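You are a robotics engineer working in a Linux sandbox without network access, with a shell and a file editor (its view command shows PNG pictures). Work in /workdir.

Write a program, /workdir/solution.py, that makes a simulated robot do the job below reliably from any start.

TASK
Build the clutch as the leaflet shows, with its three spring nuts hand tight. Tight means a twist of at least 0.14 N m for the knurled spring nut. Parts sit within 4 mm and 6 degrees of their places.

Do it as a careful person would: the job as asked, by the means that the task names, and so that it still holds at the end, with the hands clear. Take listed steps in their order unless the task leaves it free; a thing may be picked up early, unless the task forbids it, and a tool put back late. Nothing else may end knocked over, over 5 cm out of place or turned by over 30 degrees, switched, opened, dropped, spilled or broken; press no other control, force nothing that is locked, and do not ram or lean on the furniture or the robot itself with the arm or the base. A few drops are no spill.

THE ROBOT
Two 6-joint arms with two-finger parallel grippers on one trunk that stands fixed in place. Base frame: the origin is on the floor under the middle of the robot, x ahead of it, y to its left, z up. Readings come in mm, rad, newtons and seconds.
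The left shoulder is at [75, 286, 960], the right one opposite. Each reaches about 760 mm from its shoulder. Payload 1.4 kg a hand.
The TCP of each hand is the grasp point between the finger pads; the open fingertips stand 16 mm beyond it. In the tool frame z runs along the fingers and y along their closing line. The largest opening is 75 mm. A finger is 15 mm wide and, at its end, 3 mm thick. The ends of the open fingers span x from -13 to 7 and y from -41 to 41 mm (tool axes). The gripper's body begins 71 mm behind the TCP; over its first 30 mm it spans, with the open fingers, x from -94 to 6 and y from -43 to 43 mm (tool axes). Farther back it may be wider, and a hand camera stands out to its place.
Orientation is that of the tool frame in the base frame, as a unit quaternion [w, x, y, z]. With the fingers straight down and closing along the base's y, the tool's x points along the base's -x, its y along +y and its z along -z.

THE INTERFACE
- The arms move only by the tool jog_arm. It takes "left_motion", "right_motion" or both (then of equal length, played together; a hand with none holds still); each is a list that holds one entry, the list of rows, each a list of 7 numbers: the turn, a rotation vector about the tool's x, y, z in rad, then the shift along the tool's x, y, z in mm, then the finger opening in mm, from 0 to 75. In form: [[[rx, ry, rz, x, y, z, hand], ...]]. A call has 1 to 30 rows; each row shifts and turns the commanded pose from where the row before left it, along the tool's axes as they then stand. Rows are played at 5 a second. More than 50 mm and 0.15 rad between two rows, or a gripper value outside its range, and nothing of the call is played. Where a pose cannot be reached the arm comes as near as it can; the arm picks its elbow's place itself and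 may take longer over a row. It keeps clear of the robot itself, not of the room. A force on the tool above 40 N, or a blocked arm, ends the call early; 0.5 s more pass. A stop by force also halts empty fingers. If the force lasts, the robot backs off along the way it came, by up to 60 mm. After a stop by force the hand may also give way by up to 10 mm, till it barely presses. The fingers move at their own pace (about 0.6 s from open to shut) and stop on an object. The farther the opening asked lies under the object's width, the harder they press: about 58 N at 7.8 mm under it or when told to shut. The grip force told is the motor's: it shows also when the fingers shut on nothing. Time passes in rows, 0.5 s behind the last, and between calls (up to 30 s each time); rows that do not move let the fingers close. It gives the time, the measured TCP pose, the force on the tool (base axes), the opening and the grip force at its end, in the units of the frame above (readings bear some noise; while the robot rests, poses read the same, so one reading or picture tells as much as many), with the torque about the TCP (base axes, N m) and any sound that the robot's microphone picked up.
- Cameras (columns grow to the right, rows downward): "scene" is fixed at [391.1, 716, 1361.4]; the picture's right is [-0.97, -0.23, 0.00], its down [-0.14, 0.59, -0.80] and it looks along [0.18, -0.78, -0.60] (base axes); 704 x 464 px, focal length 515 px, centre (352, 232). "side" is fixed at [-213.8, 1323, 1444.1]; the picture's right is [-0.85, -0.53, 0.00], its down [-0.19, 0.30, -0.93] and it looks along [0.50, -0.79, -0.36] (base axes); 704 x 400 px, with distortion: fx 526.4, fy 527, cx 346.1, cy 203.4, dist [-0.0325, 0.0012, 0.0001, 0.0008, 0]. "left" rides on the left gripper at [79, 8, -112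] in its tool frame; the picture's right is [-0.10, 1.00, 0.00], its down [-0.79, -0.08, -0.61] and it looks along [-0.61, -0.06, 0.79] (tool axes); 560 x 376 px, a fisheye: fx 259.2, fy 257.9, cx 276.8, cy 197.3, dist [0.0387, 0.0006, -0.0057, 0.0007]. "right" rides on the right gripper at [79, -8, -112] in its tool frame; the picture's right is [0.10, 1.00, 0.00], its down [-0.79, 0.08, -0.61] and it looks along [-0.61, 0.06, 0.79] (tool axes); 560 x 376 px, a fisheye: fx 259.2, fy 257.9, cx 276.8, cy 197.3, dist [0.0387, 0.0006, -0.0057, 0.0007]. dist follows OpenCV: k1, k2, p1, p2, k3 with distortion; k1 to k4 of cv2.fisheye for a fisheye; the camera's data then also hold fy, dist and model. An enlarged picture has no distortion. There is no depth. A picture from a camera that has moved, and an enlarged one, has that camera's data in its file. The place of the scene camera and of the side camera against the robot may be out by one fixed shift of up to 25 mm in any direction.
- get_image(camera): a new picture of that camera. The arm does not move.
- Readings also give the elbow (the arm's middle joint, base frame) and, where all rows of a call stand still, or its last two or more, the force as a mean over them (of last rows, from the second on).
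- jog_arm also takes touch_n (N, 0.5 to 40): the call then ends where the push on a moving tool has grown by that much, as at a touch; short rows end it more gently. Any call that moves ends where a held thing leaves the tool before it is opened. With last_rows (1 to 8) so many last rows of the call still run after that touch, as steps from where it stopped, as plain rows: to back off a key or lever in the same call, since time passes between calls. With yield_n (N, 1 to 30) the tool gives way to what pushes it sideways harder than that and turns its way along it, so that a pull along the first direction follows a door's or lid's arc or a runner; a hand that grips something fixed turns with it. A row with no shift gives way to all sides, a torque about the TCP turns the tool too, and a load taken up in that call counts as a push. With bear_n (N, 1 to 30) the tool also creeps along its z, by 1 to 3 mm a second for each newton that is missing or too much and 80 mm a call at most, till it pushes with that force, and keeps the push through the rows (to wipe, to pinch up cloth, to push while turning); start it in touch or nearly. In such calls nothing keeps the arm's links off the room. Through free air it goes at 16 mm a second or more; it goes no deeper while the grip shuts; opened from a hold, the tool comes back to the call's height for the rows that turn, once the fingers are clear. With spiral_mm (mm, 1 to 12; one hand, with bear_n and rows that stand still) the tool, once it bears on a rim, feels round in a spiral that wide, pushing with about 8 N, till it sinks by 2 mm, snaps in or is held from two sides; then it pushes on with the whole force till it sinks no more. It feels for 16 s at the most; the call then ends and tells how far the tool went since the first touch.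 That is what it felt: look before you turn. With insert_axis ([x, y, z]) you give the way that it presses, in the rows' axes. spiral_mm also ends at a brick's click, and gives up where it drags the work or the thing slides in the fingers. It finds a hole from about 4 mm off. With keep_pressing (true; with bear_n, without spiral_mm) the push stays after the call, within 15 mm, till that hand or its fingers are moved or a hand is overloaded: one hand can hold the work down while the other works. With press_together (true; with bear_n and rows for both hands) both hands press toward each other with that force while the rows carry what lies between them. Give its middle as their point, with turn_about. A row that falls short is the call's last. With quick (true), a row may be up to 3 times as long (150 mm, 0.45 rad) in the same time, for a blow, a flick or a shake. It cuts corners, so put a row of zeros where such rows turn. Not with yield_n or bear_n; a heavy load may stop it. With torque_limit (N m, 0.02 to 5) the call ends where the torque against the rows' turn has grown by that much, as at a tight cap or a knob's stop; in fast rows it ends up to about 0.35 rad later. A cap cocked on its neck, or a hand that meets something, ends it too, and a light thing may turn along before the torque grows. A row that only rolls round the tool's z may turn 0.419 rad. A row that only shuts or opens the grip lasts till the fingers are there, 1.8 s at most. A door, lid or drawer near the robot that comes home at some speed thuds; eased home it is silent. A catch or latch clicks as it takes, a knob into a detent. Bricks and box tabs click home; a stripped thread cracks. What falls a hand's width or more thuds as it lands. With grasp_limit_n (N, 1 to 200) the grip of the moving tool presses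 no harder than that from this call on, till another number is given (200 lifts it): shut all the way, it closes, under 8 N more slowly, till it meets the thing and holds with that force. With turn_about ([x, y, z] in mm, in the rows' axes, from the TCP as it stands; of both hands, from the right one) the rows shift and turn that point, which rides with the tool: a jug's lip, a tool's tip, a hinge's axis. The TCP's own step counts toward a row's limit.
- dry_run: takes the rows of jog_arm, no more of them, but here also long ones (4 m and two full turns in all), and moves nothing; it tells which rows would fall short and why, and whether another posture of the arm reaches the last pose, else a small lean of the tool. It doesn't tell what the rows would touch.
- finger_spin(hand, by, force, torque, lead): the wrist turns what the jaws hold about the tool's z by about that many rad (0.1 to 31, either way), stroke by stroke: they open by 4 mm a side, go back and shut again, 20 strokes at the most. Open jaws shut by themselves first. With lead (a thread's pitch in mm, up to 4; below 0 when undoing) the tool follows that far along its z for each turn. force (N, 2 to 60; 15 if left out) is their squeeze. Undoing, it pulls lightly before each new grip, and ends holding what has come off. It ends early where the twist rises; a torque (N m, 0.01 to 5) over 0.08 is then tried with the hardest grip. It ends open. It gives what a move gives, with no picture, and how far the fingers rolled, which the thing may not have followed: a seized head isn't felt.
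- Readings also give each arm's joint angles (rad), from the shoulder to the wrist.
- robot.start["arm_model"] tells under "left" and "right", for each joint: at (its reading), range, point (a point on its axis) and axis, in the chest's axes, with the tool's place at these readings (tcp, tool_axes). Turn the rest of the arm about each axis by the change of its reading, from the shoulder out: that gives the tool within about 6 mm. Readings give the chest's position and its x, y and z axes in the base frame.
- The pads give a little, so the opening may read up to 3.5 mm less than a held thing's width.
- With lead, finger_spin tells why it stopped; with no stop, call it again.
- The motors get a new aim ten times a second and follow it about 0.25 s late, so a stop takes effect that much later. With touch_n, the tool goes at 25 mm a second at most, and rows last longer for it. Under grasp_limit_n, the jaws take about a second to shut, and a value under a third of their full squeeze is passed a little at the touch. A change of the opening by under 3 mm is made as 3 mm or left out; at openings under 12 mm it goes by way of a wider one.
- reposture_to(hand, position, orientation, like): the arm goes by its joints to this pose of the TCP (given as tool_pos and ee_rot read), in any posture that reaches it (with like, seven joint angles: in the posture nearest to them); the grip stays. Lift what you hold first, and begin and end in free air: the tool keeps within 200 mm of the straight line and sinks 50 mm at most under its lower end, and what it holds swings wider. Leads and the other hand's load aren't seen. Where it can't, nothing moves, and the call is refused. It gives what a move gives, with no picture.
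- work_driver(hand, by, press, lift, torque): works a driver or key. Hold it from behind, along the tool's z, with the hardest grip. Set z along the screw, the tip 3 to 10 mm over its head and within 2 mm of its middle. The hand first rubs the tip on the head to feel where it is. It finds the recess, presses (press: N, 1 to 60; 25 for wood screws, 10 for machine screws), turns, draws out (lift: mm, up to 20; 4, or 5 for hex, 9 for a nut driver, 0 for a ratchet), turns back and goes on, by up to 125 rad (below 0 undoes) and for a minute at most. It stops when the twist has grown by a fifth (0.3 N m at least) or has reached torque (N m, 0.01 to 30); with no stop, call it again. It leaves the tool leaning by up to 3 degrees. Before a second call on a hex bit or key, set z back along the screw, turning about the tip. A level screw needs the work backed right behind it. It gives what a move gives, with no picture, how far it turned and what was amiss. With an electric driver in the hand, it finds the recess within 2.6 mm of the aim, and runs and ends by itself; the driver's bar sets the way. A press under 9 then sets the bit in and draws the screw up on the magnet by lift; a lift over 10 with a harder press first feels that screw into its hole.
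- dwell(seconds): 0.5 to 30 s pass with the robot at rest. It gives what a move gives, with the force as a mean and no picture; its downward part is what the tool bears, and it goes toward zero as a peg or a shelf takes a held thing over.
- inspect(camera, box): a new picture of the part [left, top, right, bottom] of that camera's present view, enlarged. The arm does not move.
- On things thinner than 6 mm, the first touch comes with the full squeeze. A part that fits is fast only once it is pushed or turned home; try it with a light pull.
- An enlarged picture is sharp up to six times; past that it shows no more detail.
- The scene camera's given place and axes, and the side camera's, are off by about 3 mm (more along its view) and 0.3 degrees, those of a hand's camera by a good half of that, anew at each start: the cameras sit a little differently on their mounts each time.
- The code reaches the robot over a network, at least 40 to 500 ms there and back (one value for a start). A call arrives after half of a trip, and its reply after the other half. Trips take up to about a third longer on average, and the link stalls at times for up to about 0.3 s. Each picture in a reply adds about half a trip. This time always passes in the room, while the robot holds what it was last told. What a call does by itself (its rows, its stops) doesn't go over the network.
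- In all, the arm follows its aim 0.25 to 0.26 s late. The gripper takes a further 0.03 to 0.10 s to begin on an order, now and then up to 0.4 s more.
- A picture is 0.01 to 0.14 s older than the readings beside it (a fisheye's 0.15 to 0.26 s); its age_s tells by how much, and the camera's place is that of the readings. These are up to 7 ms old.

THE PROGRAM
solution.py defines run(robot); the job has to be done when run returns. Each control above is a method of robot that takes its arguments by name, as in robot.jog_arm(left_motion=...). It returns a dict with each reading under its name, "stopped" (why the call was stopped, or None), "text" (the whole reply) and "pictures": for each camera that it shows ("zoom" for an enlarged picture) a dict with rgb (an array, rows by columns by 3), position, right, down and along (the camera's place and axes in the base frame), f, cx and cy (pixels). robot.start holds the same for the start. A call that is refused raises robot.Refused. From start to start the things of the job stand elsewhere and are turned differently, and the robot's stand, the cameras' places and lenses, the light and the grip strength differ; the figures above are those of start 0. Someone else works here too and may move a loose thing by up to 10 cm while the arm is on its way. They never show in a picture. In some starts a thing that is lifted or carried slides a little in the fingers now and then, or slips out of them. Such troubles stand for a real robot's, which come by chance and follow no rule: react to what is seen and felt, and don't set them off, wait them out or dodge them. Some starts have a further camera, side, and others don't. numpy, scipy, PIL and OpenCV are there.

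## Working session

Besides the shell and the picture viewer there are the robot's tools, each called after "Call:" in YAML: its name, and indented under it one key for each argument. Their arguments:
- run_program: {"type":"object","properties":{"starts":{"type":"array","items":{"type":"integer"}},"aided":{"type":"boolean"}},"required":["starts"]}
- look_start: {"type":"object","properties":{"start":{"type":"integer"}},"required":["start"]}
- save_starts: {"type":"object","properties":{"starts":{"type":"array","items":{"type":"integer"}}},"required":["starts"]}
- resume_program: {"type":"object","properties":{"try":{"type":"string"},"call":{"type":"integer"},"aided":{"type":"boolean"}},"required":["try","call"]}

Start 0 reads:
clock: 0.0
left_tool_pos: [265.5, 65.2, 994.0]
left_ee_rot: [0.001, 0.0, 1.0, 0.0]
left_wrist_force: [-0.4, 0.2, -0.1]
left_wrist_torque: [-0.02, 0.02, 0.02]
left_finger_gap: 74.9
left_grasp_force: 0.0
left_joint angles: [0.756, 0.271, 0.0, 1.461, 1.408, 1.573, 0.756]
left_elbow: [126.1, 238.1, 1214.1]
right_tool_pos: [316.4, -289.0, 1016.9]
right_ee_rot: [0.0, 0.001, 1.0, 0.002]
right_wrist_force: [-0.7, -0.4, 0.6]
right_wrist_torque: [-0.05, 0.05, -0.01]
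right_finger_gap: 74.9
right_grasp_force: 0.1
right_joint angles: [0.035, 0.117, 0.0, 1.555, 1.47, 1.567, 0.037]
right_elbow: [111.0, -298.1, 1222.1]
chest position: [0.1, 0.1, 959.9]
chest axes: [[1.0, -0.0002, 0.0], [0.0002, 1.0, 0.0], [0.0, 0.0, 1.0]]
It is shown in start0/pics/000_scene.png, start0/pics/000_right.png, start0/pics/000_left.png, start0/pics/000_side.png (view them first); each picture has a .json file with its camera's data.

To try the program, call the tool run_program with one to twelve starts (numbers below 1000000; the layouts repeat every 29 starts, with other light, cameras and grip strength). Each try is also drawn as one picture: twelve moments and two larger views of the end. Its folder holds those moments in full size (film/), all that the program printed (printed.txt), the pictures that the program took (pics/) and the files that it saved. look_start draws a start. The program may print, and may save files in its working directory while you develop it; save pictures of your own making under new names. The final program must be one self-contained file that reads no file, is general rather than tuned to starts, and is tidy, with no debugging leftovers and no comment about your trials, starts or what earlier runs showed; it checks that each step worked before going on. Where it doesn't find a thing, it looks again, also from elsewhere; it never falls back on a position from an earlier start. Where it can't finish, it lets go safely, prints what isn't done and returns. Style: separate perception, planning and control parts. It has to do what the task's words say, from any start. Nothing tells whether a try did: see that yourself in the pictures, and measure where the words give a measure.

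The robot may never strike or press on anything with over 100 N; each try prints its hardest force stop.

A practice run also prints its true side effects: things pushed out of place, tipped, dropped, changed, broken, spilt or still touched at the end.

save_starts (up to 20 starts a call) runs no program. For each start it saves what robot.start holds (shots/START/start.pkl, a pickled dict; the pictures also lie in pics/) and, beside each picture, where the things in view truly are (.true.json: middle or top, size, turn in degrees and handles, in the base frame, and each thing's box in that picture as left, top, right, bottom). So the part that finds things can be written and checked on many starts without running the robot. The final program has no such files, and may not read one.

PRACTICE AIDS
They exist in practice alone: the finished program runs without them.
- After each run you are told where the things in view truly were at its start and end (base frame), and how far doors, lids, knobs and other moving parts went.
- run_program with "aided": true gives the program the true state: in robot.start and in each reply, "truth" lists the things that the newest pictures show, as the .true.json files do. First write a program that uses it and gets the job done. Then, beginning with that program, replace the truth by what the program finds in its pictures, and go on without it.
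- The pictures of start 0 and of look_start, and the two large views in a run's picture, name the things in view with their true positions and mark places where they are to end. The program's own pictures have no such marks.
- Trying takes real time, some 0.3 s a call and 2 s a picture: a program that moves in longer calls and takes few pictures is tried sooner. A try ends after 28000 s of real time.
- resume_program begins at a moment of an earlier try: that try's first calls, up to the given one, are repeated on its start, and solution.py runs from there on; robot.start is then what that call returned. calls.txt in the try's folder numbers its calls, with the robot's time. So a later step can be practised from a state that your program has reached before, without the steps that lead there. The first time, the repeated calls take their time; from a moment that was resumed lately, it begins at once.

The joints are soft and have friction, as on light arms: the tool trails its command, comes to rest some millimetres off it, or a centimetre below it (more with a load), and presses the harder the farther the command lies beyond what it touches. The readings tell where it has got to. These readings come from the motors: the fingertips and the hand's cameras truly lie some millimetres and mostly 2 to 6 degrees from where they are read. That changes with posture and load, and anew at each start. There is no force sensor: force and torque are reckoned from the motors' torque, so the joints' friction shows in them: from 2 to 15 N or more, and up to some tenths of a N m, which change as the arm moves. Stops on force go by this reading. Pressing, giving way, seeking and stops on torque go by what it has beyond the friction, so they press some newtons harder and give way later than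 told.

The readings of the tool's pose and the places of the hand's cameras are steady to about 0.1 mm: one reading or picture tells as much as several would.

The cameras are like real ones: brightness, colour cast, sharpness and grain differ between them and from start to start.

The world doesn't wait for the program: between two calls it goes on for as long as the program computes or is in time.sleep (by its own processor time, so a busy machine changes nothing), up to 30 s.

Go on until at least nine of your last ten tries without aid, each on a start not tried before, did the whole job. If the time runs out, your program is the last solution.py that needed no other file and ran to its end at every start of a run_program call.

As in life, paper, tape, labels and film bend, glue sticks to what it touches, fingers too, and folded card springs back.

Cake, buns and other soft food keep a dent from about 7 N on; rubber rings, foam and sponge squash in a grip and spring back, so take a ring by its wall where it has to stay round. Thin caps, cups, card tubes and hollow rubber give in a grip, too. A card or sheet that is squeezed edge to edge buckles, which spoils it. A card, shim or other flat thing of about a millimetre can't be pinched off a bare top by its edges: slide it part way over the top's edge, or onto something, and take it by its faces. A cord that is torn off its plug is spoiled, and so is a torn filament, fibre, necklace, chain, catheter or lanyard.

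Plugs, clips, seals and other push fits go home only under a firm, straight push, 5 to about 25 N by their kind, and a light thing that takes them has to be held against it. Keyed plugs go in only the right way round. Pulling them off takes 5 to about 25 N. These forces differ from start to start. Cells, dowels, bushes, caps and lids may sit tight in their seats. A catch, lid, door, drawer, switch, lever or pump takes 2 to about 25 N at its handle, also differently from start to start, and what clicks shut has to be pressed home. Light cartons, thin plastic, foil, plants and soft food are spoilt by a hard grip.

```bash
cd /workdir; ls -laR . | head -50; cat start0/pics/*.json; nproc; free -g; python3 -c "import cv2, scipy, numpy; print(cv2.__version__, scipy.__version__, numpy.__version__)"; pip list 2>/dev/null
```

```text
.:
total 16
drwxr-xr-x  4 agent agent 4096 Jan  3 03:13 .
drwxr-xr-x 22 root  root  4096 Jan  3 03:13 ..
drwxr-xr-x  2 agent agent 4096 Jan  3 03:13 pics
drwxr-xr-x  3 agent agent 4096 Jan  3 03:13 start0

./pics:
total 8
drwxr-xr-x 2 agent agent 4096 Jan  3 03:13 .
drwxr-xr-x 4 agent agent 4096 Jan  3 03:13 ..

./start0:
total 12
drwxr-xr-x 3 agent agent 4096 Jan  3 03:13 .
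drwxr-xr-x 4 agent agent 4096 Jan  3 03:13 ..
drwxr-xr-x 2 agent agent 4096 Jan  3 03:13 pics

./start0/pics:
total 1432
drwxr-xr-x 2 agent agent   4096 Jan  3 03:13 .
drwxr-xr-x 3 agent agent   4096 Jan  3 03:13 ..
-rw-r--r-- 1 agent agent    272 Jan  1  1970 000_left.json
-rw-r--r-- 1 agent agent 273037 Jan  1  1970 000_left.png
-rw-r--r-- 1 agent agent    272 Jan  1  1970 000_right.json
-rw-r--r-- 1 agent agent 336749 Jan  1  1970 000_right.png
-rw-r--r-- 1 agent agent    197 Jan  1  1970 000_scene.json
-rw-r--r-- 1 agent agent 469313 Jan  1  1970 000_scene.png
-rw-r--r-- 1 agent agent    277 Jan  1  1970 000_side.json
-rw-r--r-- 1 agent agent 352554 Jan  1  1970 000_side.png
{"position": [185.5, 73.7, 1106.9], "right": [0.0967, 0.9953, 0.0025], "down": [0.7858, -0.0779, 0.6136], "along": [0.6109, -0.0573, -0.7897], "f": 259.2, "cx": 276.8, "cy": 197.3, "fy": 257.9, "dist": [0.0387, 0.0006, -0.0057, 0.0007], "model": "fisheye", "age_s": 0.251}{"position": [236.8, -296.3, 1129.0], "right": [-0.0967, 0.9953, 0.0054], "down": [0.7872, 0.0731, 0.6123], "along": [0.609, 0.0635, -0.7906], "f": 259.2, "cx": 276.8, "cy": 197.3, "fy": 257.9, "dist": [0.0387, 0.0006, -0.0057, 0.0007], "model": "fisheye", "age_s": 0.194}{"position": [391.1, 716.0, 1361.4], "right": [-0.9737, -0.2279, 0.0], "down": [-0.1373, 0.5865, -0.7982], "along": [0.1819, -0.7772, -0.6024], "f": 515.3, "cx": 352.0, "cy": 232.0, "age_s": 0.116}{"position": [-213.8, 1323.0, 1444.1], "right": [-0.8479, -0.5302, 0.0], "down": [-0.1887, 0.3018, -0.9345], "along": [0.4954, -0.7924, -0.3559], "f": 526.4, "cx": 346.1, "cy": 203.4, "fy": 527.0, "dist": [-0.0325, 0.0012, 0.0001, 0.0008, 0], "model": "radial", "age_s": 0.124}2
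               total        used        free      shared  buff/cache   available
Mem:               3           0           3           0           0           3
Swap:              0           0           0
4.12.0 1.16.1 2.3.5
```

View /workdir/start0/pics/000_scene.png

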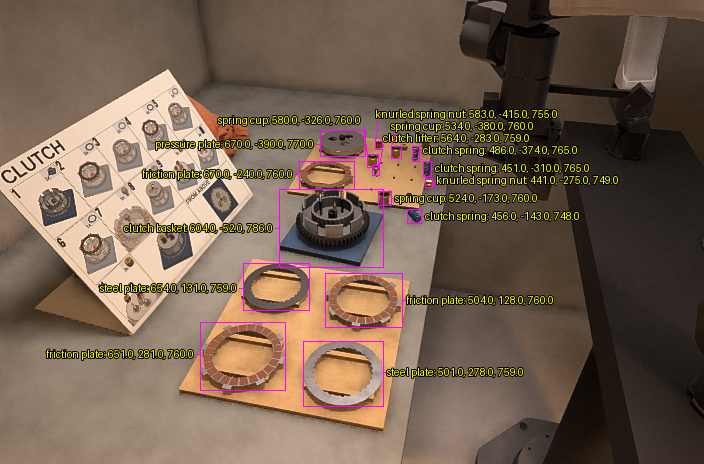

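View /workdir/start0/pics/000_right.png

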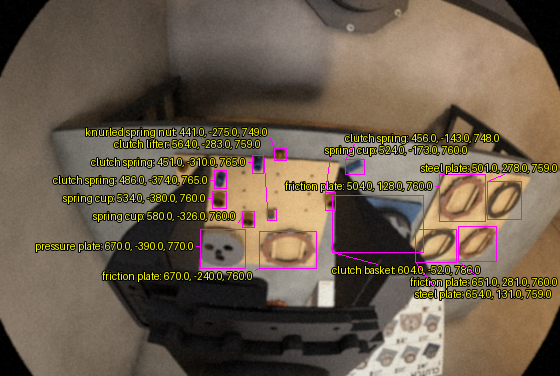

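View /workdir/start0/pics/000_left.png

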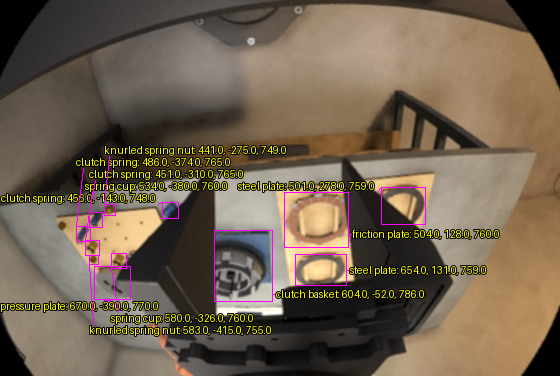

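View /workdir/start0/pics/000_side.png

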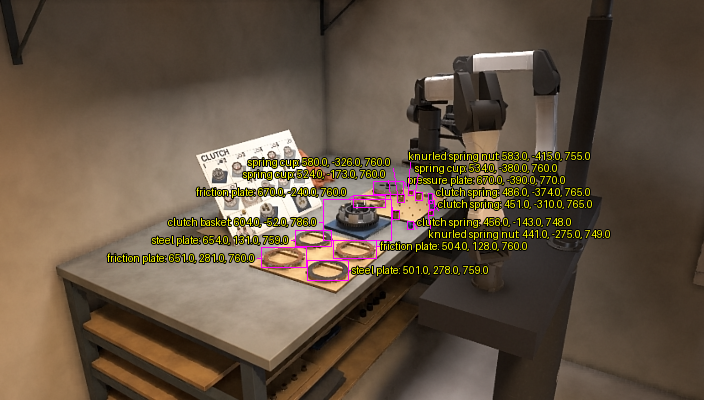

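Call:
save_starts:
  starts: [0,1,2,3,4,5,6,7,8,9,10,11,12,13,14,15,16,17,18,19]

```text
shots/0: start.pkl, pics/000_scene.true.json, pics/000_right.true.json, pics/000_left.true.json, pics/000_side.true.json
shots/1: start.pkl, pics/000_scene.true.json, pics/000_right.true.json, pics/000_left.true.json, pics/000_side.true.json
shots/2: start.pkl, pics/000_scene.true.json, pics/000_right.true.json, pics/000_left.true.json, pics/000_side.true.json
shots/3: start.pkl, pics/000_scene.true.json, pics/000_right.true.json, pics/000_left.true.json, pics/000_side.true.json
shots/4: start.pkl, pics/000_scene.true.json, pics/000_right.true.json, pics/000_left.true.json, pics/000_side.true.json
shots/5: start.pkl, pics/000_scene.true.json, pics/000_right.true.json, pics/000_left.true.json, pics/000_side.true.json
shots/6: start.pkl, pics/000_scene.true.json, pics/000_right.true.json, pics/000_left.true.json, pics/000_side.true.json
shots/7: start.pkl, pics/000_scene.true.json, pics/000_right.true.json, pics/000_left.true.json, pics/000_side.true.json
shots/8: start.pkl, pics/000_scene.true.json, pics/000_right.true.json, pics/000_left.true.json, pics/000_side.true.json
shots/9: start.pkl, pics/000_scene.true.json, pics/000_right.true.json, pics/000_left.true.json, pics/000_side.true.json
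shots/10: start.pkl, pics/000_scene.true.json, pics/000_right.true.json, pics/000_left.true.json, pics/000_side.true.json
shots/11: start.pkl, pics/000_scene.true.json, pics/000_right.true.json, pics/000_left.true.json, pics/000_side.true.json
shots/12: start.pkl, pics/000_scene.true.json, pics/000_right.true.json, pics/000_left.true.json, pics/000_side.true.json
shots/13: start.pkl, pics/000_scene.true.json, pics/000_right.true.json, pics/000_left.true.json, pics/000_side.true.json
shots/14: start.pkl, pics/000_scene.true.json, pics/000_right.true.json, pics/000_left.true.json, pics/000_side.true.json
shots/15: start.pkl, pics/000_scene.true.json, pics/000_right.true.json, pics/000_left.true.json, pics/000_side.true.json
shots/16: start.pkl, pics/000_scene.true.json, pics/000_right.true.json, pics/000_left.true.json, pics/000_side.true.json
shots/17: start.pkl, pics/000_scene.true.json, pics/000_right.true.json, pics/000_left.true.json, pics/000_side.true.json
shots/18: start.pkl, pics/000_scene.true.json, pics/000_right.true.json, pics/000_left.true.json, pics/000_side.true.json
shots/19: start.pkl, pics/000_scene.true.json, pics/000_right.true.json, pics/000_left.true.json, pics/000_side.true.json
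```

Call:
save_starts:
  starts: [20,21,22,23,24,25,26,27,28,29,30,31,32,33,34,35,36,37,38,39]

```text
shots/20: start.pkl, pics/000_scene.true.json, pics/000_right.true.json, pics/000_left.true.json, pics/000_side.true.json
shots/21: start.pkl, pics/000_scene.true.json, pics/000_right.true.json, pics/000_left.true.json, pics/000_side.true.json
shots/22: start.pkl, pics/000_scene.true.json, pics/000_right.true.json, pics/000_left.true.json, pics/000_side.true.json
shots/23: start.pkl, pics/000_scene.true.json, pics/000_right.true.json, pics/000_left.true.json, pics/000_side.true.json
shots/24: start.pkl, pics/000_scene.true.json, pics/000_right.true.json, pics/000_left.true.json, pics/000_side.true.json
shots/25: start.pkl, pics/000_scene.true.json, pics/000_right.true.json, pics/000_left.true.json, pics/000_side.true.json
shots/26: start.pkl, pics/000_scene.true.json, pics/000_right.true.json, pics/000_left.true.json, pics/000_side.true.json
shots/27: start.pkl, pics/000_scene.true.json, pics/000_right.true.json, pics/000_left.true.json, pics/000_side.true.json
shots/28: start.pkl, pics/000_scene.true.json, pics/000_right.true.json, pics/000_left.true.json, pics/000_side.true.json
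shots/29: start.pkl, pics/000_scene.true.json, pics/000_right.true.json, pics/000_left.true.json, pics/000_side.true.json
shots/30: start.pkl, pics/000_scene.true.json, pics/000_right.true.json, pics/000_left.true.json, pics/000_side.true.json
shots/31: start.pkl, pics/000_scene.true.json, pics/000_right.true.json, pics/000_left.true.json, pics/000_side.true.json
shots/32: start.pkl, pics/000_scene.true.json, pics/000_right.true.json, pics/000_left.true.json, pics/000_side.true.json
shots/33: start.pkl, pics/000_scene.true.json, pics/000_right.true.json, pics/000_left.true.json, pics/000_side.true.json
shots/34: start.pkl, pics/000_scene.true.json, pics/000_right.true.json, pics/000_left.true.json, pics/000_side.true.json
shots/35: start.pkl, pics/000_scene.true.json, pics/000_right.true.json, pics/000_left.true.json, pics/000_side.true.json
shots/36: start.pkl, pics/000_scene.true.json, pics/000_right.true.json, pics/000_left.true.json, pics/000_side.true.json
shots/37: start.pkl, pics/000_scene.true.json, pics/000_right.true.json, pics/000_left.true.json, pics/000_side.true.json
shots/38: start.pkl, pics/000_scene.true.json, pics/000_right.true.json, pics/000_left.true.json, pics/000_side.true.json
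shots/39: start.pkl, pics/000_scene.true.json, pics/000_right.true.json, pics/000_left.true.json, pics/000_side.true.json
```

```bash
cd /workdir; ls shots/0/pics; cat shots/0/pics/000_scene.true.json; echo; python3 -c "
import pickle
d=pickle.load(open('shots/0/start.pkl','rb'))
for k,v in d.items():
    if k=='pictures':
        for c,p in v.items(): print(c,{kk:(vv if kk!='rgb' else vv.shape) for kk,vv in p.items()})
    else: print(k,repr(v))
"
```

```text
000_left.json
000_left.png
000_left.true.json
000_right.json
000_right.png
000_right.true.json
000_scene.json
000_scene.png
000_scene.true.json
000_side.json
000_side.png
000_side.true.json
{"time_s": 0.0, "things": [{"name": "clutch basket", "centre": [604.0, -52.0, 786.0], "size": [160.0, 160.0, 92.0], "yaw": -95.0, "tilt": 0, "foot_top_z": [740.0, 831.0], "box": [279, 189, 383, 267]}, {"name": "friction plate", "centre": [504.0, 128.0, 760.0], "size": [125.0, 125.0, 3.0], "yaw": -89.0, "tilt": 0, "foot_top_z": [758.0, 761.0], "box": [325, 273, 402, 327]}, {"name": "steel plate", "centre": [501.0, 278.0, 759.0], "size": [112.0, 112.0, 2.0], "yaw": -89.0, "tilt": 0, "foot_top_z": [758.0, 760.0], "box": [303, 341, 383, 406]}, {"name": "friction plate", "centre": [651.0, 281.0, 760.0], "size": [125.0, 125.0, 3.0], "yaw": -89.0, "tilt": 0, "foot_top_z": [758.0, 761.0], "box": [200, 322, 285, 390]}, {"name": "steel plate", "centre": [654.0, 131.0, 759.0], "size": [112.0, 112.0, 2.0], "yaw": -89.0, "tilt": 0, "foot_top_z": [758.0, 760.0], "box": [243, 263, 309, 310]}, {"name": "friction plate", "centre": [670.0, -240.0, 760.0], "size": [125.0, 125.0, 3.0], "yaw": -90.0, "tilt": 0, "foot_top_z": [758.0, 761.0], "box": [299, 161, 354, 189]}, {"name": "clutch lifter", "centre": [564.0, -283.0, 759.0], "size": [16.0, 16.0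, 20.0], "yaw": -17.0, "tilt": 0, "foot_top_z": [749.0, 769.0], "box": [372, 165, 379, 175]}, {"name": "pressure plate", "centre": [670.0, -390.0, 770.0], "size": [112.0, 112.0, 25.0], "yaw": -90.0, "tilt": 0, "foot_top_z": [758.0, 783.0], "box": [320, 130, 365, 156]}, {"name": "spring cup", "centre": [524.0, -173.0, 760.0], "size": [26.0, 25.0, 22.0], "yaw": 66.0, "tilt": 0, "foot_top_z": [749.0, 771.0], "box": [378, 191, 391, 205]}, {"name": "clutch spring", "centre": [456.0, -143.0, 748.0], "size": [16.0, 16.0, 32.0], "yaw": 37.0, "tilt": 90, "foot_top_z": [737.0, 758.0], "box": [407, 209, 421, 223]}, {"name": "spring cup", "centre": [534.0, -380.0, 760.0], "size": [26.0, 25.0, 22.0], "yaw": -122.0, "tilt": 0, "foot_top_z": [749.0, 771.0], "box": [391, 146, 401, 158]}, {"name": "clutch spring", "centre": [451.0, -310.0, 765.0], "size": [16.0, 16.0, 32.0], "yaw": -150.0, "tilt": 0, "foot_top_z": [749.0, 781.0], "box": [423, 161, 431, 176]}, {"name": "spring cup", "centre": [580.0, -326.0, 760.0], "size": [26.0, 25.0, 22.0], "yaw": -173.0, "tilt": 0, "foot_top_z": [749.0, 771.0], "box": [367, 154, 378, 167]}, {"name": "clutch spring", "centre": [486.0, -374.0, 765.0], "size": [16.0, 16.0, 32.0], "yaw": -10.0, "tilt": 0, "foot_top_z": [749.0, 781.0], "box": [412, 146, 419, 161]}, {"name": "knurled spring nut", "centre": [441.0, -275.0, 749.0], "size": [19.0, 18.0, 13.0], "yaw": 91.0, "tilt": 90, "foot_top_z": [737.0, 761.0], "box": [425, 178, 432, 187]}, {"name": "knurled spring nut", "centre": [583.0, -415.0, 755.0], "size": [19.0, 18.0, 13.0], "yaw": -15.0, "tilt": 0, "foot_top_z": [749.0, 762.0], "box": [375, 141, 382, 149]}]}
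stopped None
text 'clock: 0.0\nleft_tool_pos: [265.5, 65.2, 994.0]\nleft_ee_rot: [0.001, 0.0, 1.0, 0.0]\nleft_wrist_force: [-0.4, 0.2, -0.1]\nleft_wrist_torque: [-0.02, 0.02, 0.02]\nleft_finger_gap: 74.9\nleft_grasp_force: 0.0\nleft_joint angles: [0.756, 0.271, 0.0, 1.461, 1.408, 1.573, 0.756]\nleft_elbow: [126.1, 238.1, 1214.1]\nright_tool_pos: [316.4, -289.0, 1016.9]\nright_ee_rot: [0.0, 0.001, 1.0, 0.002]\nright_wrist_force: [-0.7, -0.4, 0.6]\nright_wrist_torque: [-0.05, 0.05, -0.01]\nright_finger_gap: 74.9\nright_grasp_force: 0.1\nright_joint angles: [0.035, 0.117, 0.0, 1.555, 1.47, 1.567, 0.037]\nright_elbow: [111.0, -298.1, 1222.1]\nchest position: [0.1, 0.1, 959.9]\nchest axes: [[1.0, -0.0002, 0.0], [0.0002, 1.0, 0.0], [0.0, 0.0, 1.0]]'
clock 0.0
left_tool_pos [265.5, 65.2, 994.0]
left_ee_rot [0.001, 0.0, 1.0, 0.0]
left_wrist_force [-0.4, 0.2, -0.1]
left_wrist_torque [-0.02, 0.02, 0.02]
left_finger_gap 74.9
left_grasp_force 0.0
left_joint angles [0.756, 0.271, 0.0, 1.461, 1.408, 1.573, 0.756]
left_elbow [126.1, 238.1, 1214.1]
right_tool_pos [316.4, -289.0, 1016.9]
right_ee_rot [0.0, 0.001, 1.0, 0.002]
right_wrist_force [-0.7, -0.4, 0.6]
right_wrist_torque [-0.05, 0.05, -0.01]
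right_finger_gap 74.9
right_grasp_force 0.1
right_joint angles [0.035, 0.117, 0.0, 1.555, 1.47, 1.567, 0.037]
right_elbow [111.0, -298.1, 1222.1]
chest position [0.1, 0.1, 959.9]
chest axes [[1.0, -0.0002, 0.0], [0.0002, 1.0, 0.0], [0.0, 0.0, 1.0]]
scene {'position': array([ 391.1,  716. , 1361.4]), 'right': array([-0.9737, -0.2279,  0.    ]), 'down': array([-0.1373,  0.5865, -0.7982]), 'along': array([ 0.1819, -0.7772, -0.6024]), 'f': 515.3, 'cx': 352.0, 'cy': 232.0, 'age_s': 0.116, 'rgb': (464, 704, 3)}
right {'position': array([ 236.8, -296.3, 1129. ]), 'right': array([-0.0967,  0.9953,  0.0054]), 'down': array([0.7872, 0.0731, 0.6123]), 'along': array([ 0.609 ,  0.0635, -0.7906]), 'f': 259.2, 'cx': 276.8, 'cy': 197.3, 'fy': 257.9, 'dist': array([ 0.0387,  0.0006, -0.0057,  0.0007]), 'model': 'fisheye', 'age_s': 0.194, 'rgb': (376, 560, 3)}
left {'position': array([ 185.5,   73.7, 1106.9]), 'right': array([0.0967, 0.9953, 0.0025]), 'down': array([ 0.7858, -0.0779,  0.6136]), 'along': array([ 0.6109, -0.0573, -0.7897]), 'f': 259.2, 'cx': 276.8, 'cy': 197.3, 'fy': 257.9, 'dist': array([ 0.0387,  0.0006, -0.0057,  0.0007]), 'model': 'fisheye', 'age_s': 0.251, 'rgb': (376, 560, 3)}
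side {'position': array([-213.8, 1323. , 1444.1]), 'right': array([-0.8479, -0.5302,  0.    ]), 'down': array([-0.1887,  0.3018, -0.9345]), 'along': array([ 0.4954, -0.7924, -0.3559]), 'f': 526.4, 'cx': 346.1, 'cy': 203.4, 'fy': 527.0, 'dist': array([-0.0325,  0.0012,  0.0001,  0.0008,  0.    ]), 'model': 'radial', 'age_s': 0.124, 'rgb': (400, 704, 3)}
arm_model {'left': {'at': [0.7559, 0.2714, 0.0, 1.46032, 1.409, 1.57254, 0.75555], 'range': [[-2.58309, 3.01942], [-1.53589, 2.05949], [0.0, 0.0], [0.03491, 3.05433], [-1.53589, 1.53589], [0.03491, 3.10669], [-2.05949, 2.05949]], 'point': [[60.0, 300.0, -40.9], [74.5, 286.3, 0.0], [74.5, 286.3, 0.0], [126.0, 237.7, 254.3], [309.0, 65.3, 274.3], [337.8, 38.1, 200.3], [309.1, 65.3, 165.0]], 'axis': [[0.0, 0.0, -1.0], [0.6859, 0.7277, 0.0], [0.0, 0.0, 0.0], [0.6859, 0.7277, 0.0], [0.6859, 0.7277, 0.0], [0.7277, -0.6859, 0.0008], [-0.0017, -0.0007, 1.0]], 'slides': [False, False, False, False, False, False, False], 'tcp': [265.3, 65.4, 33.9], 'tool_axes': [[-1.0, 0.0004, -0.0017], [0.0004, 1.0, 0.0007], [0.0017, 0.0007, -1.0]]}, 'right': {'at': [0.03403, 0.11746, 0.0, 1.55474, 1.46974, 1.56713, 0.03578], 'range': [[-2.58309, 3.01942], [-1.53589, 2.05949], [0.0, 0.0], [0.03491, 3.05433], [-1.53589, 1.53589], [0.03491, 3.10669], [-2.05949, 2.05949]], 'point': [[60.0, -300.0, -40.9], [80.0, -299.3, 0.0], [80.0, -299.3, 0.0], [110.9, -298.2, 262.2], [360.6, -289.7, 297.1], [400.0, -288.4, 223.1], [360.5, -289.6, 187.8]], 'axis': [[0.0, 0.0, 1.0], [-0.0341, 0.9994, 0.0], [0.0, 0.0, 0.0], [-0.0341, 0.9994, 0.0], [-0.0341, 0.9994, 0.0], [-0.9994, -0.0341, 0.0003], [-0.0005, 0.0036, -1.0]], 'slides': [False, False, False, False, False, False, False], 'tcp': [316.5, -289.1, 56.8], 'tool_axes': [[-1.0, 0.0017, 0.0005], [0.0017, 1.0, 0.0036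], [-0.0005, 0.0036, -1.0]]}}
```

```bash
cd /workdir; mkdir -p tmp; cat > mont.py <<'E'
import sys, cv2, numpy as np
def mont(files, out, cols=3, scale=1.0, labels=None):
    ims=[cv2.imread(f) if isinstance(f,str) else f for f in files]
    ims=[cv2.resize(i,None,fx=scale,fy=scale,interpolation=cv2.INTER_AREA if scale<1 else cv2.INTER_CUBIC) for i in ims]
    h=max(i.shape[0] for i in ims); w=max(i.shape[1] for i in ims)
    rows=(len(ims)+cols-1)//cols
    M=np.zeros((rows*h,cols*w,3),np.uint8)
    for k,i in enumerate(ims):
        r,c=divmod(k,cols); M[r*h:r*h+i.shape[0],c*w:c*w+i.shape[1]]=i
        l=labels[k] if labels else (files[k].split('/')[-1] if isinstance(files[k],str) else str(k))
        cv2.putText(M,l,(c*w+3,r*h+14),0,0.45,(0,255,255),1)
    cv2.imwrite(out,M)
if __name__=='__main__':
    mont(sys.argv[4:],sys.argv[1],int(sys.argv[2]),float(sys.argv[3]))
E
python3 -c "
from mont import mont
mont([f'shots/{i}/pics/000_scene.png' for i in range(9)],'tmp/a.png',3,1.0,[str(i) for i in range(9)])
mont([f'shots/{i}/pics/000_scene.png' for i in range(9,18)],'tmp/b.png',3,1.0,[str(i) for i in range(9,18)])
"
```

```text
(no output)
```

View /workdir/tmp/a.png

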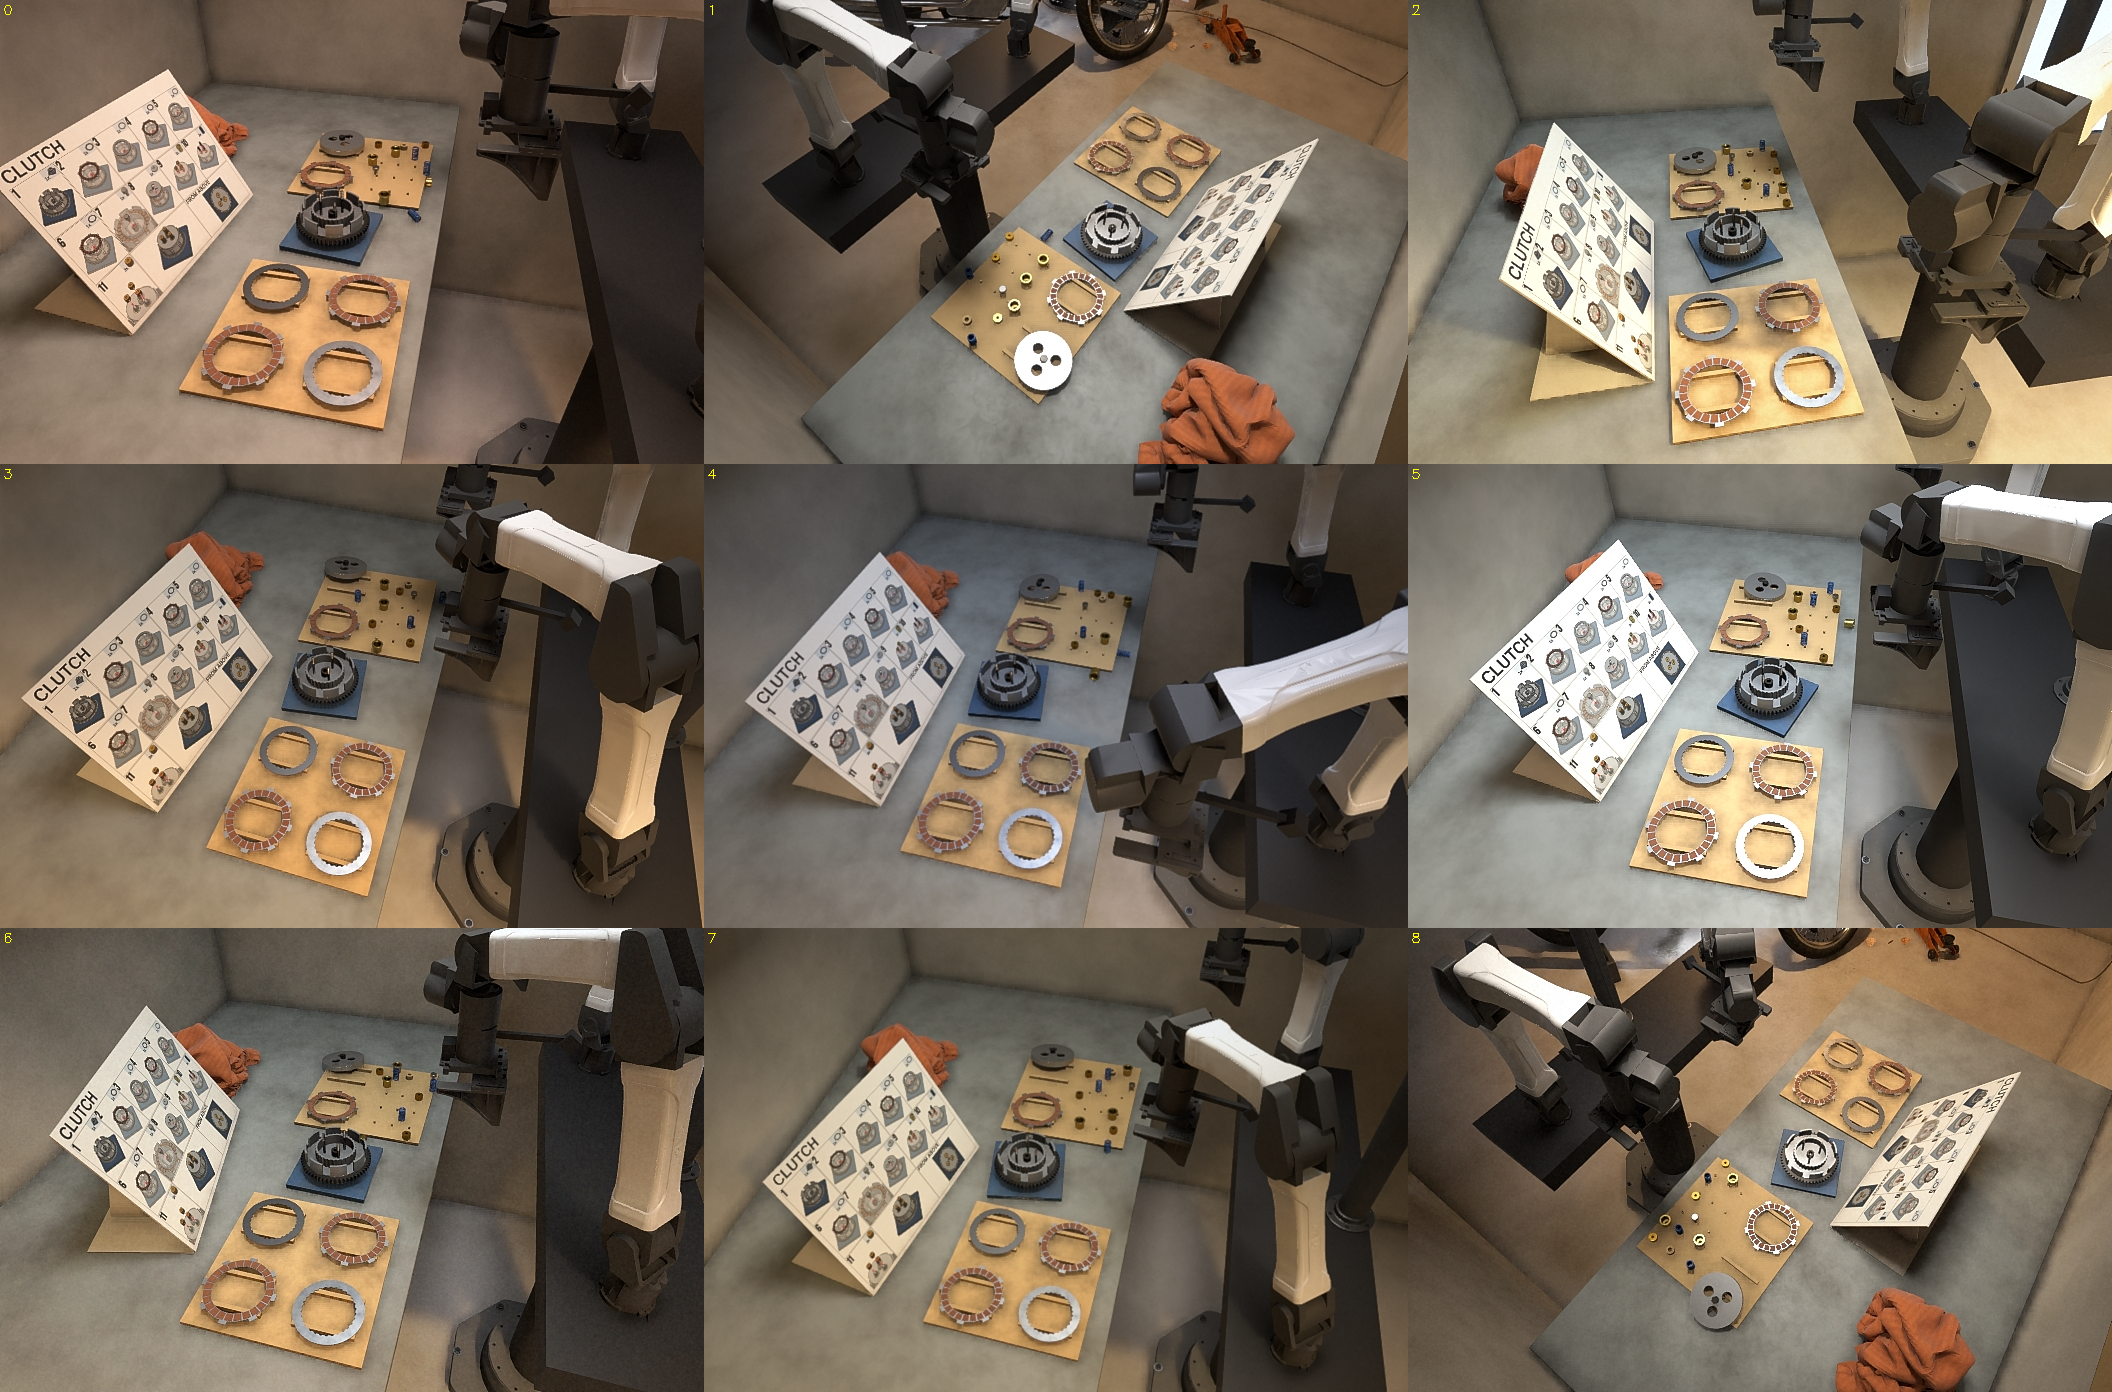

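```bash
cd /workdir; cat > tr.py <<'E'
import json,glob,pickle,numpy as np
def things(s):
    out=[]
    for c in ['scene','side','right','left']:
        try: t=json.load(open(f'/workdir/shots/{s}/pics/000_{c}.true.json'))['things']
        except FileNotFoundError: continue
        for x in t:
            if not any(o['name']==x['name'] and np.allclose(o['centre'],x['centre'],atol=1.5) for o in out): out.append(x)
    return out
if __name__=='__main__':
  for s in range(32):
    t=things(s); d=pickle.load(open(f'shots/{s}/start.pkl','rb'))
    ab={'clutch basket':'B','friction plate':'F','steel plate':'S','clutch lifter':'L','pressure plate':'P','spring cup':'c','clutch spring':'s','knurled spring nut':'n'}
    t.sort(key=lambda x:'BFSPLcsn'.find(ab.get(x['name'],'?')))
    print(s,list(d['pictures']),d['chest position'],' '.join(f"{ab.get(x['name'],x['name'])}({x['centre'][0]:.0f},{x['centre'][1]:.0f},{x['centre'][2]:.0f}|{x['yaw']:.0f}"+(f" T{x['tilt']}" if x['tilt'] else '')+")" for x in t))
E
python3 tr.py
cat > solution.py <<'E'
import numpy as np
def proj(p, P):
    d = np.array(P) - p['position']
    return p['cx'] + p['f']*d@p['right']/(d@p['along']), p['cy'] + p['f']*d@p['down']/(d@p['along'])
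def run(robot):
    for box in ([0,60,260,340],[0,140,130,260],[70,90,200,210],[130,70,260,190],[60,190,190,310],[130,150,260,270],[90,240,190,340],[270,175,390,275],[290,120,440,230],[180,250,420,430]):
        r = robot.inspect(camera='scene', box=box)
        print(r['text'])
        print({k:(v if k!='rgb' else v.shape) for k,v in r['pictures']['zoom'].items()})
E
```

```text
0 ['scene', 'right', 'left', 'side'] [0.1, 0.1, 959.9] B(604,-52,786|-95) F(504,128,760|-89) F(651,281,760|-89) F(670,-240,760|-90) S(501,278,759|-89) S(654,131,759|-89) P(670,-390,770|-90) L(564,-283,759|-17) c(524,-173,760|66) c(534,-380,760|-122) c(580,-326,760|-173) s(456,-143,748|37 T90) s(451,-310,765|-150) s(486,-374,765|-10) n(441,-275,749|91 T90) n(583,-415,755|-15)
1 ['scene', 'right', 'left', 'side'] [-0.1, 0.1, 960.2] B(593,-15,786|83) F(452,199,760|-91) F(606,345,760|-91) F(620,-190,760|-90) S(456,349,759|-91) S(602,195,759|-91) P(649,-342,767|-56 T7) L(486,-275,759|-14) c(510,-165,760|-90) c(510,-225,760|-90) c(531,-289,760|-177) s(468,-98,748|180 T90) s(402,-290,765|107) s(511,-396,765|71) n(405,-159,755|37) n(418,-222,755|-123)
2 ['scene', 'right', 'left', 'side'] [-0.1, -0.0, 960.0] B(558,-1,786|-74) F(475,190,760|-89) F(622,343,760|-89) F(620,-190,760|-90) S(472,340,759|-89) S(625,193,759|-89) P(620,-340,770|-90) L(522,-347,759|-39) c(414,-184,760|-64) c(499,-215,760|-157) c(533,-390,760|155) s(457,-175,765|125) s(433,-389,765|91) s(533,-278,765|-80) n(416,-128,755|31) n(406,-355,755|-61)
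3 ['scene', 'right', 'left', 'side'] [0.1, -0.2, 960.0] B(584,-8,786|-82) F(448,175,760|-90) F(597,326,760|-90) F(625,-193,760|-87) S(447,325,759|-90) S(598,176,759|-90) P(658,-397,766|-115 T14) L(461,-338,759|54) c(503,-139,760|14) c(542,-355,760|85) c(524,-281,760|29) s(391,-355,756|114) s(447,-236,765|-3) s(594,-290,765|128) n(434,-177,755|-87) n(535,-213,755|-143)
4 ['scene', 'right', 'left', 'side'] [-0.1, -0.0, 960.0] B(665,45,786|-82) F(524,228,760|-89) F(671,381,760|-89) F(670,-140,760|-90) S(521,378,759|-89) S(674,231,759|-89) P(696,-321,766|65 T6) L(558,-274,759|-108) c(488,-49,751|9 T83) c(485,-161,760|-5) c(452,-318,760|-28) s(433,-134,748|90 T90) s(541,-167,765|154) s(585,-350,765|155) n(553,-126,755|119) n(537,-342,755|172)
5 ['scene', 'right', 'left', 'side'] [0.0, 0.0, 959.9] B(528,3,786|-20) F(470,190,760|-90) F(620,340,760|-90) F(620,-190,760|-90) S(470,340,759|-90) S(620,190,759|-90) P(599,-369,766|92 T5) L(414,-355,759|50) c(372,-269,751|82 T83) c(509,-343,760|61) c(513,-270,760|127) s(474,-177,765|12) s(430,-390,765|154) s(468,-331,765|176) n(423,-129,755|-78) n(490,-221,755|47)
6 ['scene', 'right', 'left', 'side'] [0.2, 0.1, 959.9] B(550,50,786|-90) F(463,227,760|-89) F(610,379,760|-89) F(620,-140,760|-90) S(460,377,759|-89) S(613,229,759|-89) P(654,-346,763|-36 T11) L(410,-326,759|-21) c(522,-44,751|0 T83) c(507,-342,760|-7) c(517,-271,760|-4) s(453,-142,765|168) s(404,-279,765|-62) s(502,-306,765|87) n(430,-81,755|22) n(548,-321,755|-49)
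7 ['scene', 'right', 'left', 'side'] [0.1, 0.1, 960.0] B(593,-57,786|-170) F(457,126,760|-91) F(611,272,760|-91) F(620,-240,760|-90) S(461,276,759|-91) S(607,122,759|-91) P(631,-446,766|71 T14) L(412,-371,759|-110) c(510,-215,760|-90) c(441,-262,760|129) c(432,-428,760|29) s(434,-161,756|45) s(477,-399,765|-115) s(491,-349,765|-124) n(430,-215,755|-90) n(526,-398,755|-12)
8 ['scene', 'right', 'left', 'side'] [-0.0, 0.1, 960.0] B(581,-2,786|-157) F(471,198,760|-90) F(621,348,760|-90) F(607,-198,760|-91) S(471,348,759|-90) S(621,198,759|-90) P(606,-399,767|78 T14) L(452,-285,759|-25) c(462,-157,760|135) c(403,-331,760|88) c(495,-321,760|90) s(412,-190,765|-55) s(515,-375,765|65) s(442,-329,765|-16) n(419,-131,755|180) n(404,-376,755|140)
9 ['scene', 'right', 'left', 'side'] [-0.0, -0.1, 959.9] B(488,106,786|19) F(365,295,760|-89) F(512,448,760|-89) F(520,-90,760|-90) S(362,445,759|-89) S(515,298,759|-89) P(509,-227,770|-71) L(338,-177,759|18) c(374,-41,760|81) c(410,-125,760|-90) c(330,-107,760|-139) s(418,-26,765|-114) s(394,-295,765|96) s(281,-288,748|90 T90) n(379,-79,755|-99) n(381,-228,755|-86)
10 ['scene', 'right', 'left', 'side'] [-0.1, 0.0, 960.0] B(600,-50,786|-90) F(517,140,760|-92) F(671,285,760|-92) F(670,-240,760|-90) S(521,290,759|-92) S(667,135,759|-92) P(670,-390,770|-90) L(532,-299,759|79) c(555,-144,751|-8 T83) c(574,-253,760|162) c(571,-322,760|118) s(447,-162,756|10) s(589,-382,765|-66) s(468,-430,765|114) n(480,-215,755|-90) n(468,-302,755|178)
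11 ['scene', 'right', 'left', 'side'] [0.0, -0.1, 960.1] B(595,13,786|7) F(516,196,760|-89) F(663,349,760|-89) F(670,-190,760|-90) S(513,346,759|-89) S(666,199,759|-89) P(672,-358,770|-136) L(536,-337,759|-173) c(560,-165,760|-90) c(532,-218,760|-146) c(560,-285,760|-90) s(480,-133,765|-96) s(504,-258,765|99) s(560,-385,765|-3) n(439,-373,750|71 T31) n(478,-328,755|7)
12 ['scene', 'right', 'left', 'side'] [-0.0, 0.1, 960.0] B(584,-101,786|-9) F(453,86,760|-91) F(605,234,760|-91) F(620,-290,760|-90) S(455,236,759|-91) S(603,84,759|-91) P(617,-458,770|33) L(415,-465,759|166) c(488,-273,760|-161) c(510,-491,760|-163) c(510,-385,760|-90) s(405,-195,748|-1 T90) s(507,-451,765|-140) s(460,-342,765|96) n(417,-277,755|-52) n(430,-325,755|-90)
13 ['scene', 'right', 'left', 'side'] [-0.0, -0.0, 959.9] B(551,-44,786|-14) F(470,140,760|-90) F(620,290,760|-90) F(619,-240,760|-88) S(470,290,759|-90) S(620,140,759|-90) P(624,-365,770|-18) L(446,-399,759|-72) c(430,-158,751|-21 T83) c(527,-259,760|108) c(461,-442,760|-138) s(468,-221,765|-88) s(525,-321,765|-69) s(527,-423,765|49) n(503,-192,755|6) n(478,-358,755|76)
14 ['scene', 'right', 'left', 'side'] [-0.0, 0.1, 959.9] B(531,114,786|-176) F(470,290,760|-90) F(620,440,760|-90) F(620,-70,760|-83) S(470,440,759|-90) S(620,290,759|-90) P(652,-224,770|-20) L(440,-170,759|56) c(476,-46,760|178) c(441,-226,760|38) c(544,-286,760|-23) s(404,-29,765|-156) s(527,-138,765|175) s(529,-103,765|-84) n(404,-89,755|26) n(490,-168,755|-161)
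15 ['scene', 'right', 'left', 'side'] [-0.0, 0.1, 960.1] B(593,0,786|-85) F(492,196,760|-95) F(654,333,760|-95) F(670,-190,760|-90) S(504,345,759|-95) S(642,184,759|-95) P(670,-340,770|-90) L(454,-336,759|-117) c(465,-127,760|35) c(560,-225,760|-90) c(514,-206,760|-38) s(493,-167,765|-3) s(512,-301,765|-96) s(589,-367,765|35) n(441,-260,751|-81 T38) n(460,-213,755|-79)
16 ['scene', 'right', 'left', 'side'] [-0.1, -0.2, 960.0] B(529,7,786|8) F(470,190,760|-90) F(620,340,760|-90) F(620,-190,760|-90) S(470,340,759|-90) S(620,190,759|-90) P(657,-396,762|-148 T11) L(528,-382,759|-110) c(420,-127,760|-26) c(402,-326,760|66) c(546,-306,760|150) s(414,-187,765|-156) s(420,-376,765|178) s(513,-202,765|-160) n(498,-111,751|16 T33) n(407,-232,755|24)
17 ['scene', 'right', 'left', 'side'] [-0.0, -0.1, 960.0] B(624,0,786|-94) F(520,190,760|-90) F(670,340,760|-90) F(670,-190,760|-90) S(520,340,759|-90) S(670,190,759|-90) P(670,-340,770|-90) L(569,-396,759|164) c(560,-165,760|-90) c(502,-312,760|78) c(565,-317,760|6) s(451,-148,765|-122) s(489,-219,765|-143) s(502,-357,765|139) n(536,-111,749|179 T90) n(464,-353,755|-82)
18 ['scene', 'right', 'left', 'side'] [-0.2, -0.0, 960.0] B(539,-56,786|-95) F(399,148,760|-95) F(561,285,760|-95) F(570,-240,760|-90) S(411,298,759|-95) S(549,136,759|-95) P(571,-404,770|32) L(363,-369,759|71) c(376,-141,751|2 T83) c(461,-336,760|-161) c(442,-381,760|-68) s(450,-175,765|-128) s(420,-275,765|-90) s(420,-335,765|-90) n(340,-284,751|1 T33) n(366,-422,755|67)
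19 ['scene', 'right', 'left', 'side'] [-0.1, -0.1, 960.1] B(560,-119,786|-176) F(395,61,760|-88) F(539,217,760|-88) F(552,-295,760|-91) S(389,211,759|-88) S(545,67,759|-88) P(540,-469,768|5 T7) L(423,-497,759|136) c(400,-210,751|-159) c(361,-429,760|130) c(414,-338,760|60) s(429,-263,765|168) s(403,-425,765|-74) s(401,-387,765|-91) n(363,-267,755|-91) n(359,-309,755|95)
20 ['scene', 'right', 'left', 'side'] [-0.0, 0.1, 959.9] B(595,60,786|-81) F(470,240,760|-90) F(620,390,760|-90) F(620,-140,760|-90) S(470,390,759|-90) S(620,240,759|-90) P(625,-316,770|-165) L(443,-303,759|59) c(444,-43,751|-179 T83) c(489,-192,760|43) c(510,-235,760|-90) s(376,-219,748|-88 T90) s(516,-306,765|31) s(468,-249,765|22) n(503,-59,749|-180 T21) n(430,-175,755|-90)
21 ['scene', 'right', 'left', 'side'] [-0.0, 0.1, 960.0] B(638,-22,786|-93) F(472,193,760|-88) F(616,349,760|-88) F(620,-190,760|-90) S(466,343,759|-88) S(622,200,759|-88) P(638,-357,769|-29 T8) L(424,-261,759|41) c(429,-124,760|159) c(528,-328,760|-102) c(510,-285,760|-90) s(419,-167,765|128) s(500,-378,765|-14) s(452,-319,765|-173) n(392,-301,751|126 T38) n(473,-273,755|-100)
22 ['scene', 'right', 'left', 'side'] [0.0, -0.1, 960.0] B(600,-100,786|-90) F(511,88,760|-89) F(659,240,760|-89) F(670,-290,760|-90) S(509,238,759|-89) S(661,90,759|-89) P(670,-440,770|-90) L(500,-485,759|-88) c(542,-271,760|129) c(560,-325,760|-90) c(451,-470,760|-7) s(550,-209,756|171) s(537,-499,765|-151) s(469,-330,765|113) n(461,-237,755|-134) n(534,-419,755|27)
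23 ['scene', 'right', 'left', 'side'] [0.0, -0.1, 960.0] B(502,-14,786|-84) F(456,166,760|-87) F(599,323,760|-87) F(620,-190,760|-90) S(449,316,759|-87) S(606,173,759|-87) P(620,-340,770|-90) L(489,-395,759|152) c(525,-176,760|-94) c(417,-282,760|-156) c(471,-286,760|108) s(483,-130,765|-177) s(469,-334,765|91) s(520,-344,765|-110) n(430,-165,755|-90) n(471,-240,755|131)
24 ['scene', 'right', 'left', 'side'] [-0.0, -0.1, 959.9] B(508,110,786|-14) F(470,290,760|-90) F(620,440,760|-90) F(620,-90,760|-90) S(470,440,759|-90) S(620,290,759|-90) P(620,-240,770|-90) L(437,-299,759|92) c(372,-109,751|92 T83) c(433,-202,760|-111) c(530,-224,760|-64) s(411,-31,765|35) s(536,-294,765|168) s(470,-185,765|-90) n(513,-77,755|44) n(437,-141,755|-2)
25 ['scene', 'right', 'left', 'side'] [-0.1, 0.0, 959.9] B(648,-47,786|105) F(520,140,760|-90) F(670,290,760|-90) F(670,-240,760|-90) S(520,290,759|-90) S(670,140,759|-90) P(646,-361,766|177 T5) L(520,-420,759|-90) c(421,-318,751|95 T83) c(476,-400,760|-159) c(537,-296,760|-32) s(511,-190,765|89) s(495,-268,765|141) s(520,-335,765|-90) n(462,-231,755|178) n(536,-373,755|24)
26 ['scene', 'right', 'left', 'side'] [0.1, 0.1, 960.0] B(566,-2,786|-90) F(451,187,760|-89) F(598,340,760|-89) F(620,-190,760|-90) S(448,337,759|-89) S(601,190,759|-89) P(615,-372,770|-39) L(479,-326,759|-30) c(406,-175,760|-52) c(484,-387,760|-138) c(510,-285,760|-90) s(458,-125,765|-79) s(408,-227,765|-39) s(505,-206,765|-112) n(423,-112,751|-114 T39) n(436,-330,755|-34)
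27 ['scene', 'right', 'left', 'side'] [-0.1, -0.0, 960.0] B(599,7,786|107) F(470,190,760|-90) F(620,340,760|-90) F(620,-190,760|-90) S(470,340,759|-90) S(620,190,759|-90) P(644,-370,766|-116 T6) L(443,-368,759|-155) c(519,-136,760|-143) c(510,-225,760|-90) c(456,-214,760|55) s(376,-266,748|90 T90) s(449,-262,765|-47) s(531,-337,765|-78) n(472,-131,755|41) n(417,-306,755|-69)
28 ['scene', 'right', 'left', 'side'] [0.2, -0.1, 960.1] B(506,-11,786|-85) F(456,190,760|-93) F(614,332,760|-93) F(620,-190,760|-90) S(464,339,759|-93) S(606,182,759|-93) P(620,-340,770|-90) L(536,-397,759|-54) c(372,-178,751|-86 T83) c(498,-323,760|74) c(430,-362,760|-82) s(534,-184,765|93) s(470,-225,765|-90) s(503,-240,765|102) n(430,-165,755|-90) n(538,-312,755|-10)
29 ['scene', 'right', 'left', 'side'] [-0.1, 0.1, 960.0] B(604,-52,786|-95) F(504,128,760|-89) F(651,281,760|-89) F(670,-240,760|-90) S(501,278,759|-89) S(654,131,759|-89) P(670,-390,770|-90) L(564,-283,759|-17) c(524,-173,760|66) c(534,-380,760|-122) c(580,-326,760|-173) s(456,-143,748|37 T90) s(451,-310,765|-150) s(486,-374,765|-10) n(441,-275,749|91 T90) n(583,-415,755|-15)
30 ['scene', 'right', 'left', 'side'] [0.0, 0.2, 959.9] B(593,-15,786|83) F(452,199,760|-91) F(606,345,760|-91) F(620,-190,760|-90) S(456,349,759|-91) S(602,195,759|-91) P(649,-342,767|-56 T7) L(486,-275,759|-14) c(510,-165,760|-90) c(510,-225,760|-90) c(531,-289,760|-177) s(468,-98,748|180 T90) s(402,-290,765|107) s(511,-396,765|71) n(405,-159,755|37) n(418,-222,755|-123)
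31 ['scene', 'right', 'left', 'side'] [0.1, -0.1, 959.8] B(558,-1,786|-74) F(475,190,760|-89) F(623,342,760|-89) F(620,-190,760|-90) S(473,340,759|-89) S(625,192,759|-89) P(620,-340,770|-90) L(522,-347,759|-39) c(414,-184,760|-64) c(499,-215,760|-157) c(533,-390,760|154) s(457,-175,765|125) s(433,-389,765|91) s(533,-278,765|-80) n(416,-128,755|31) n(406,-355,755|-61)
```

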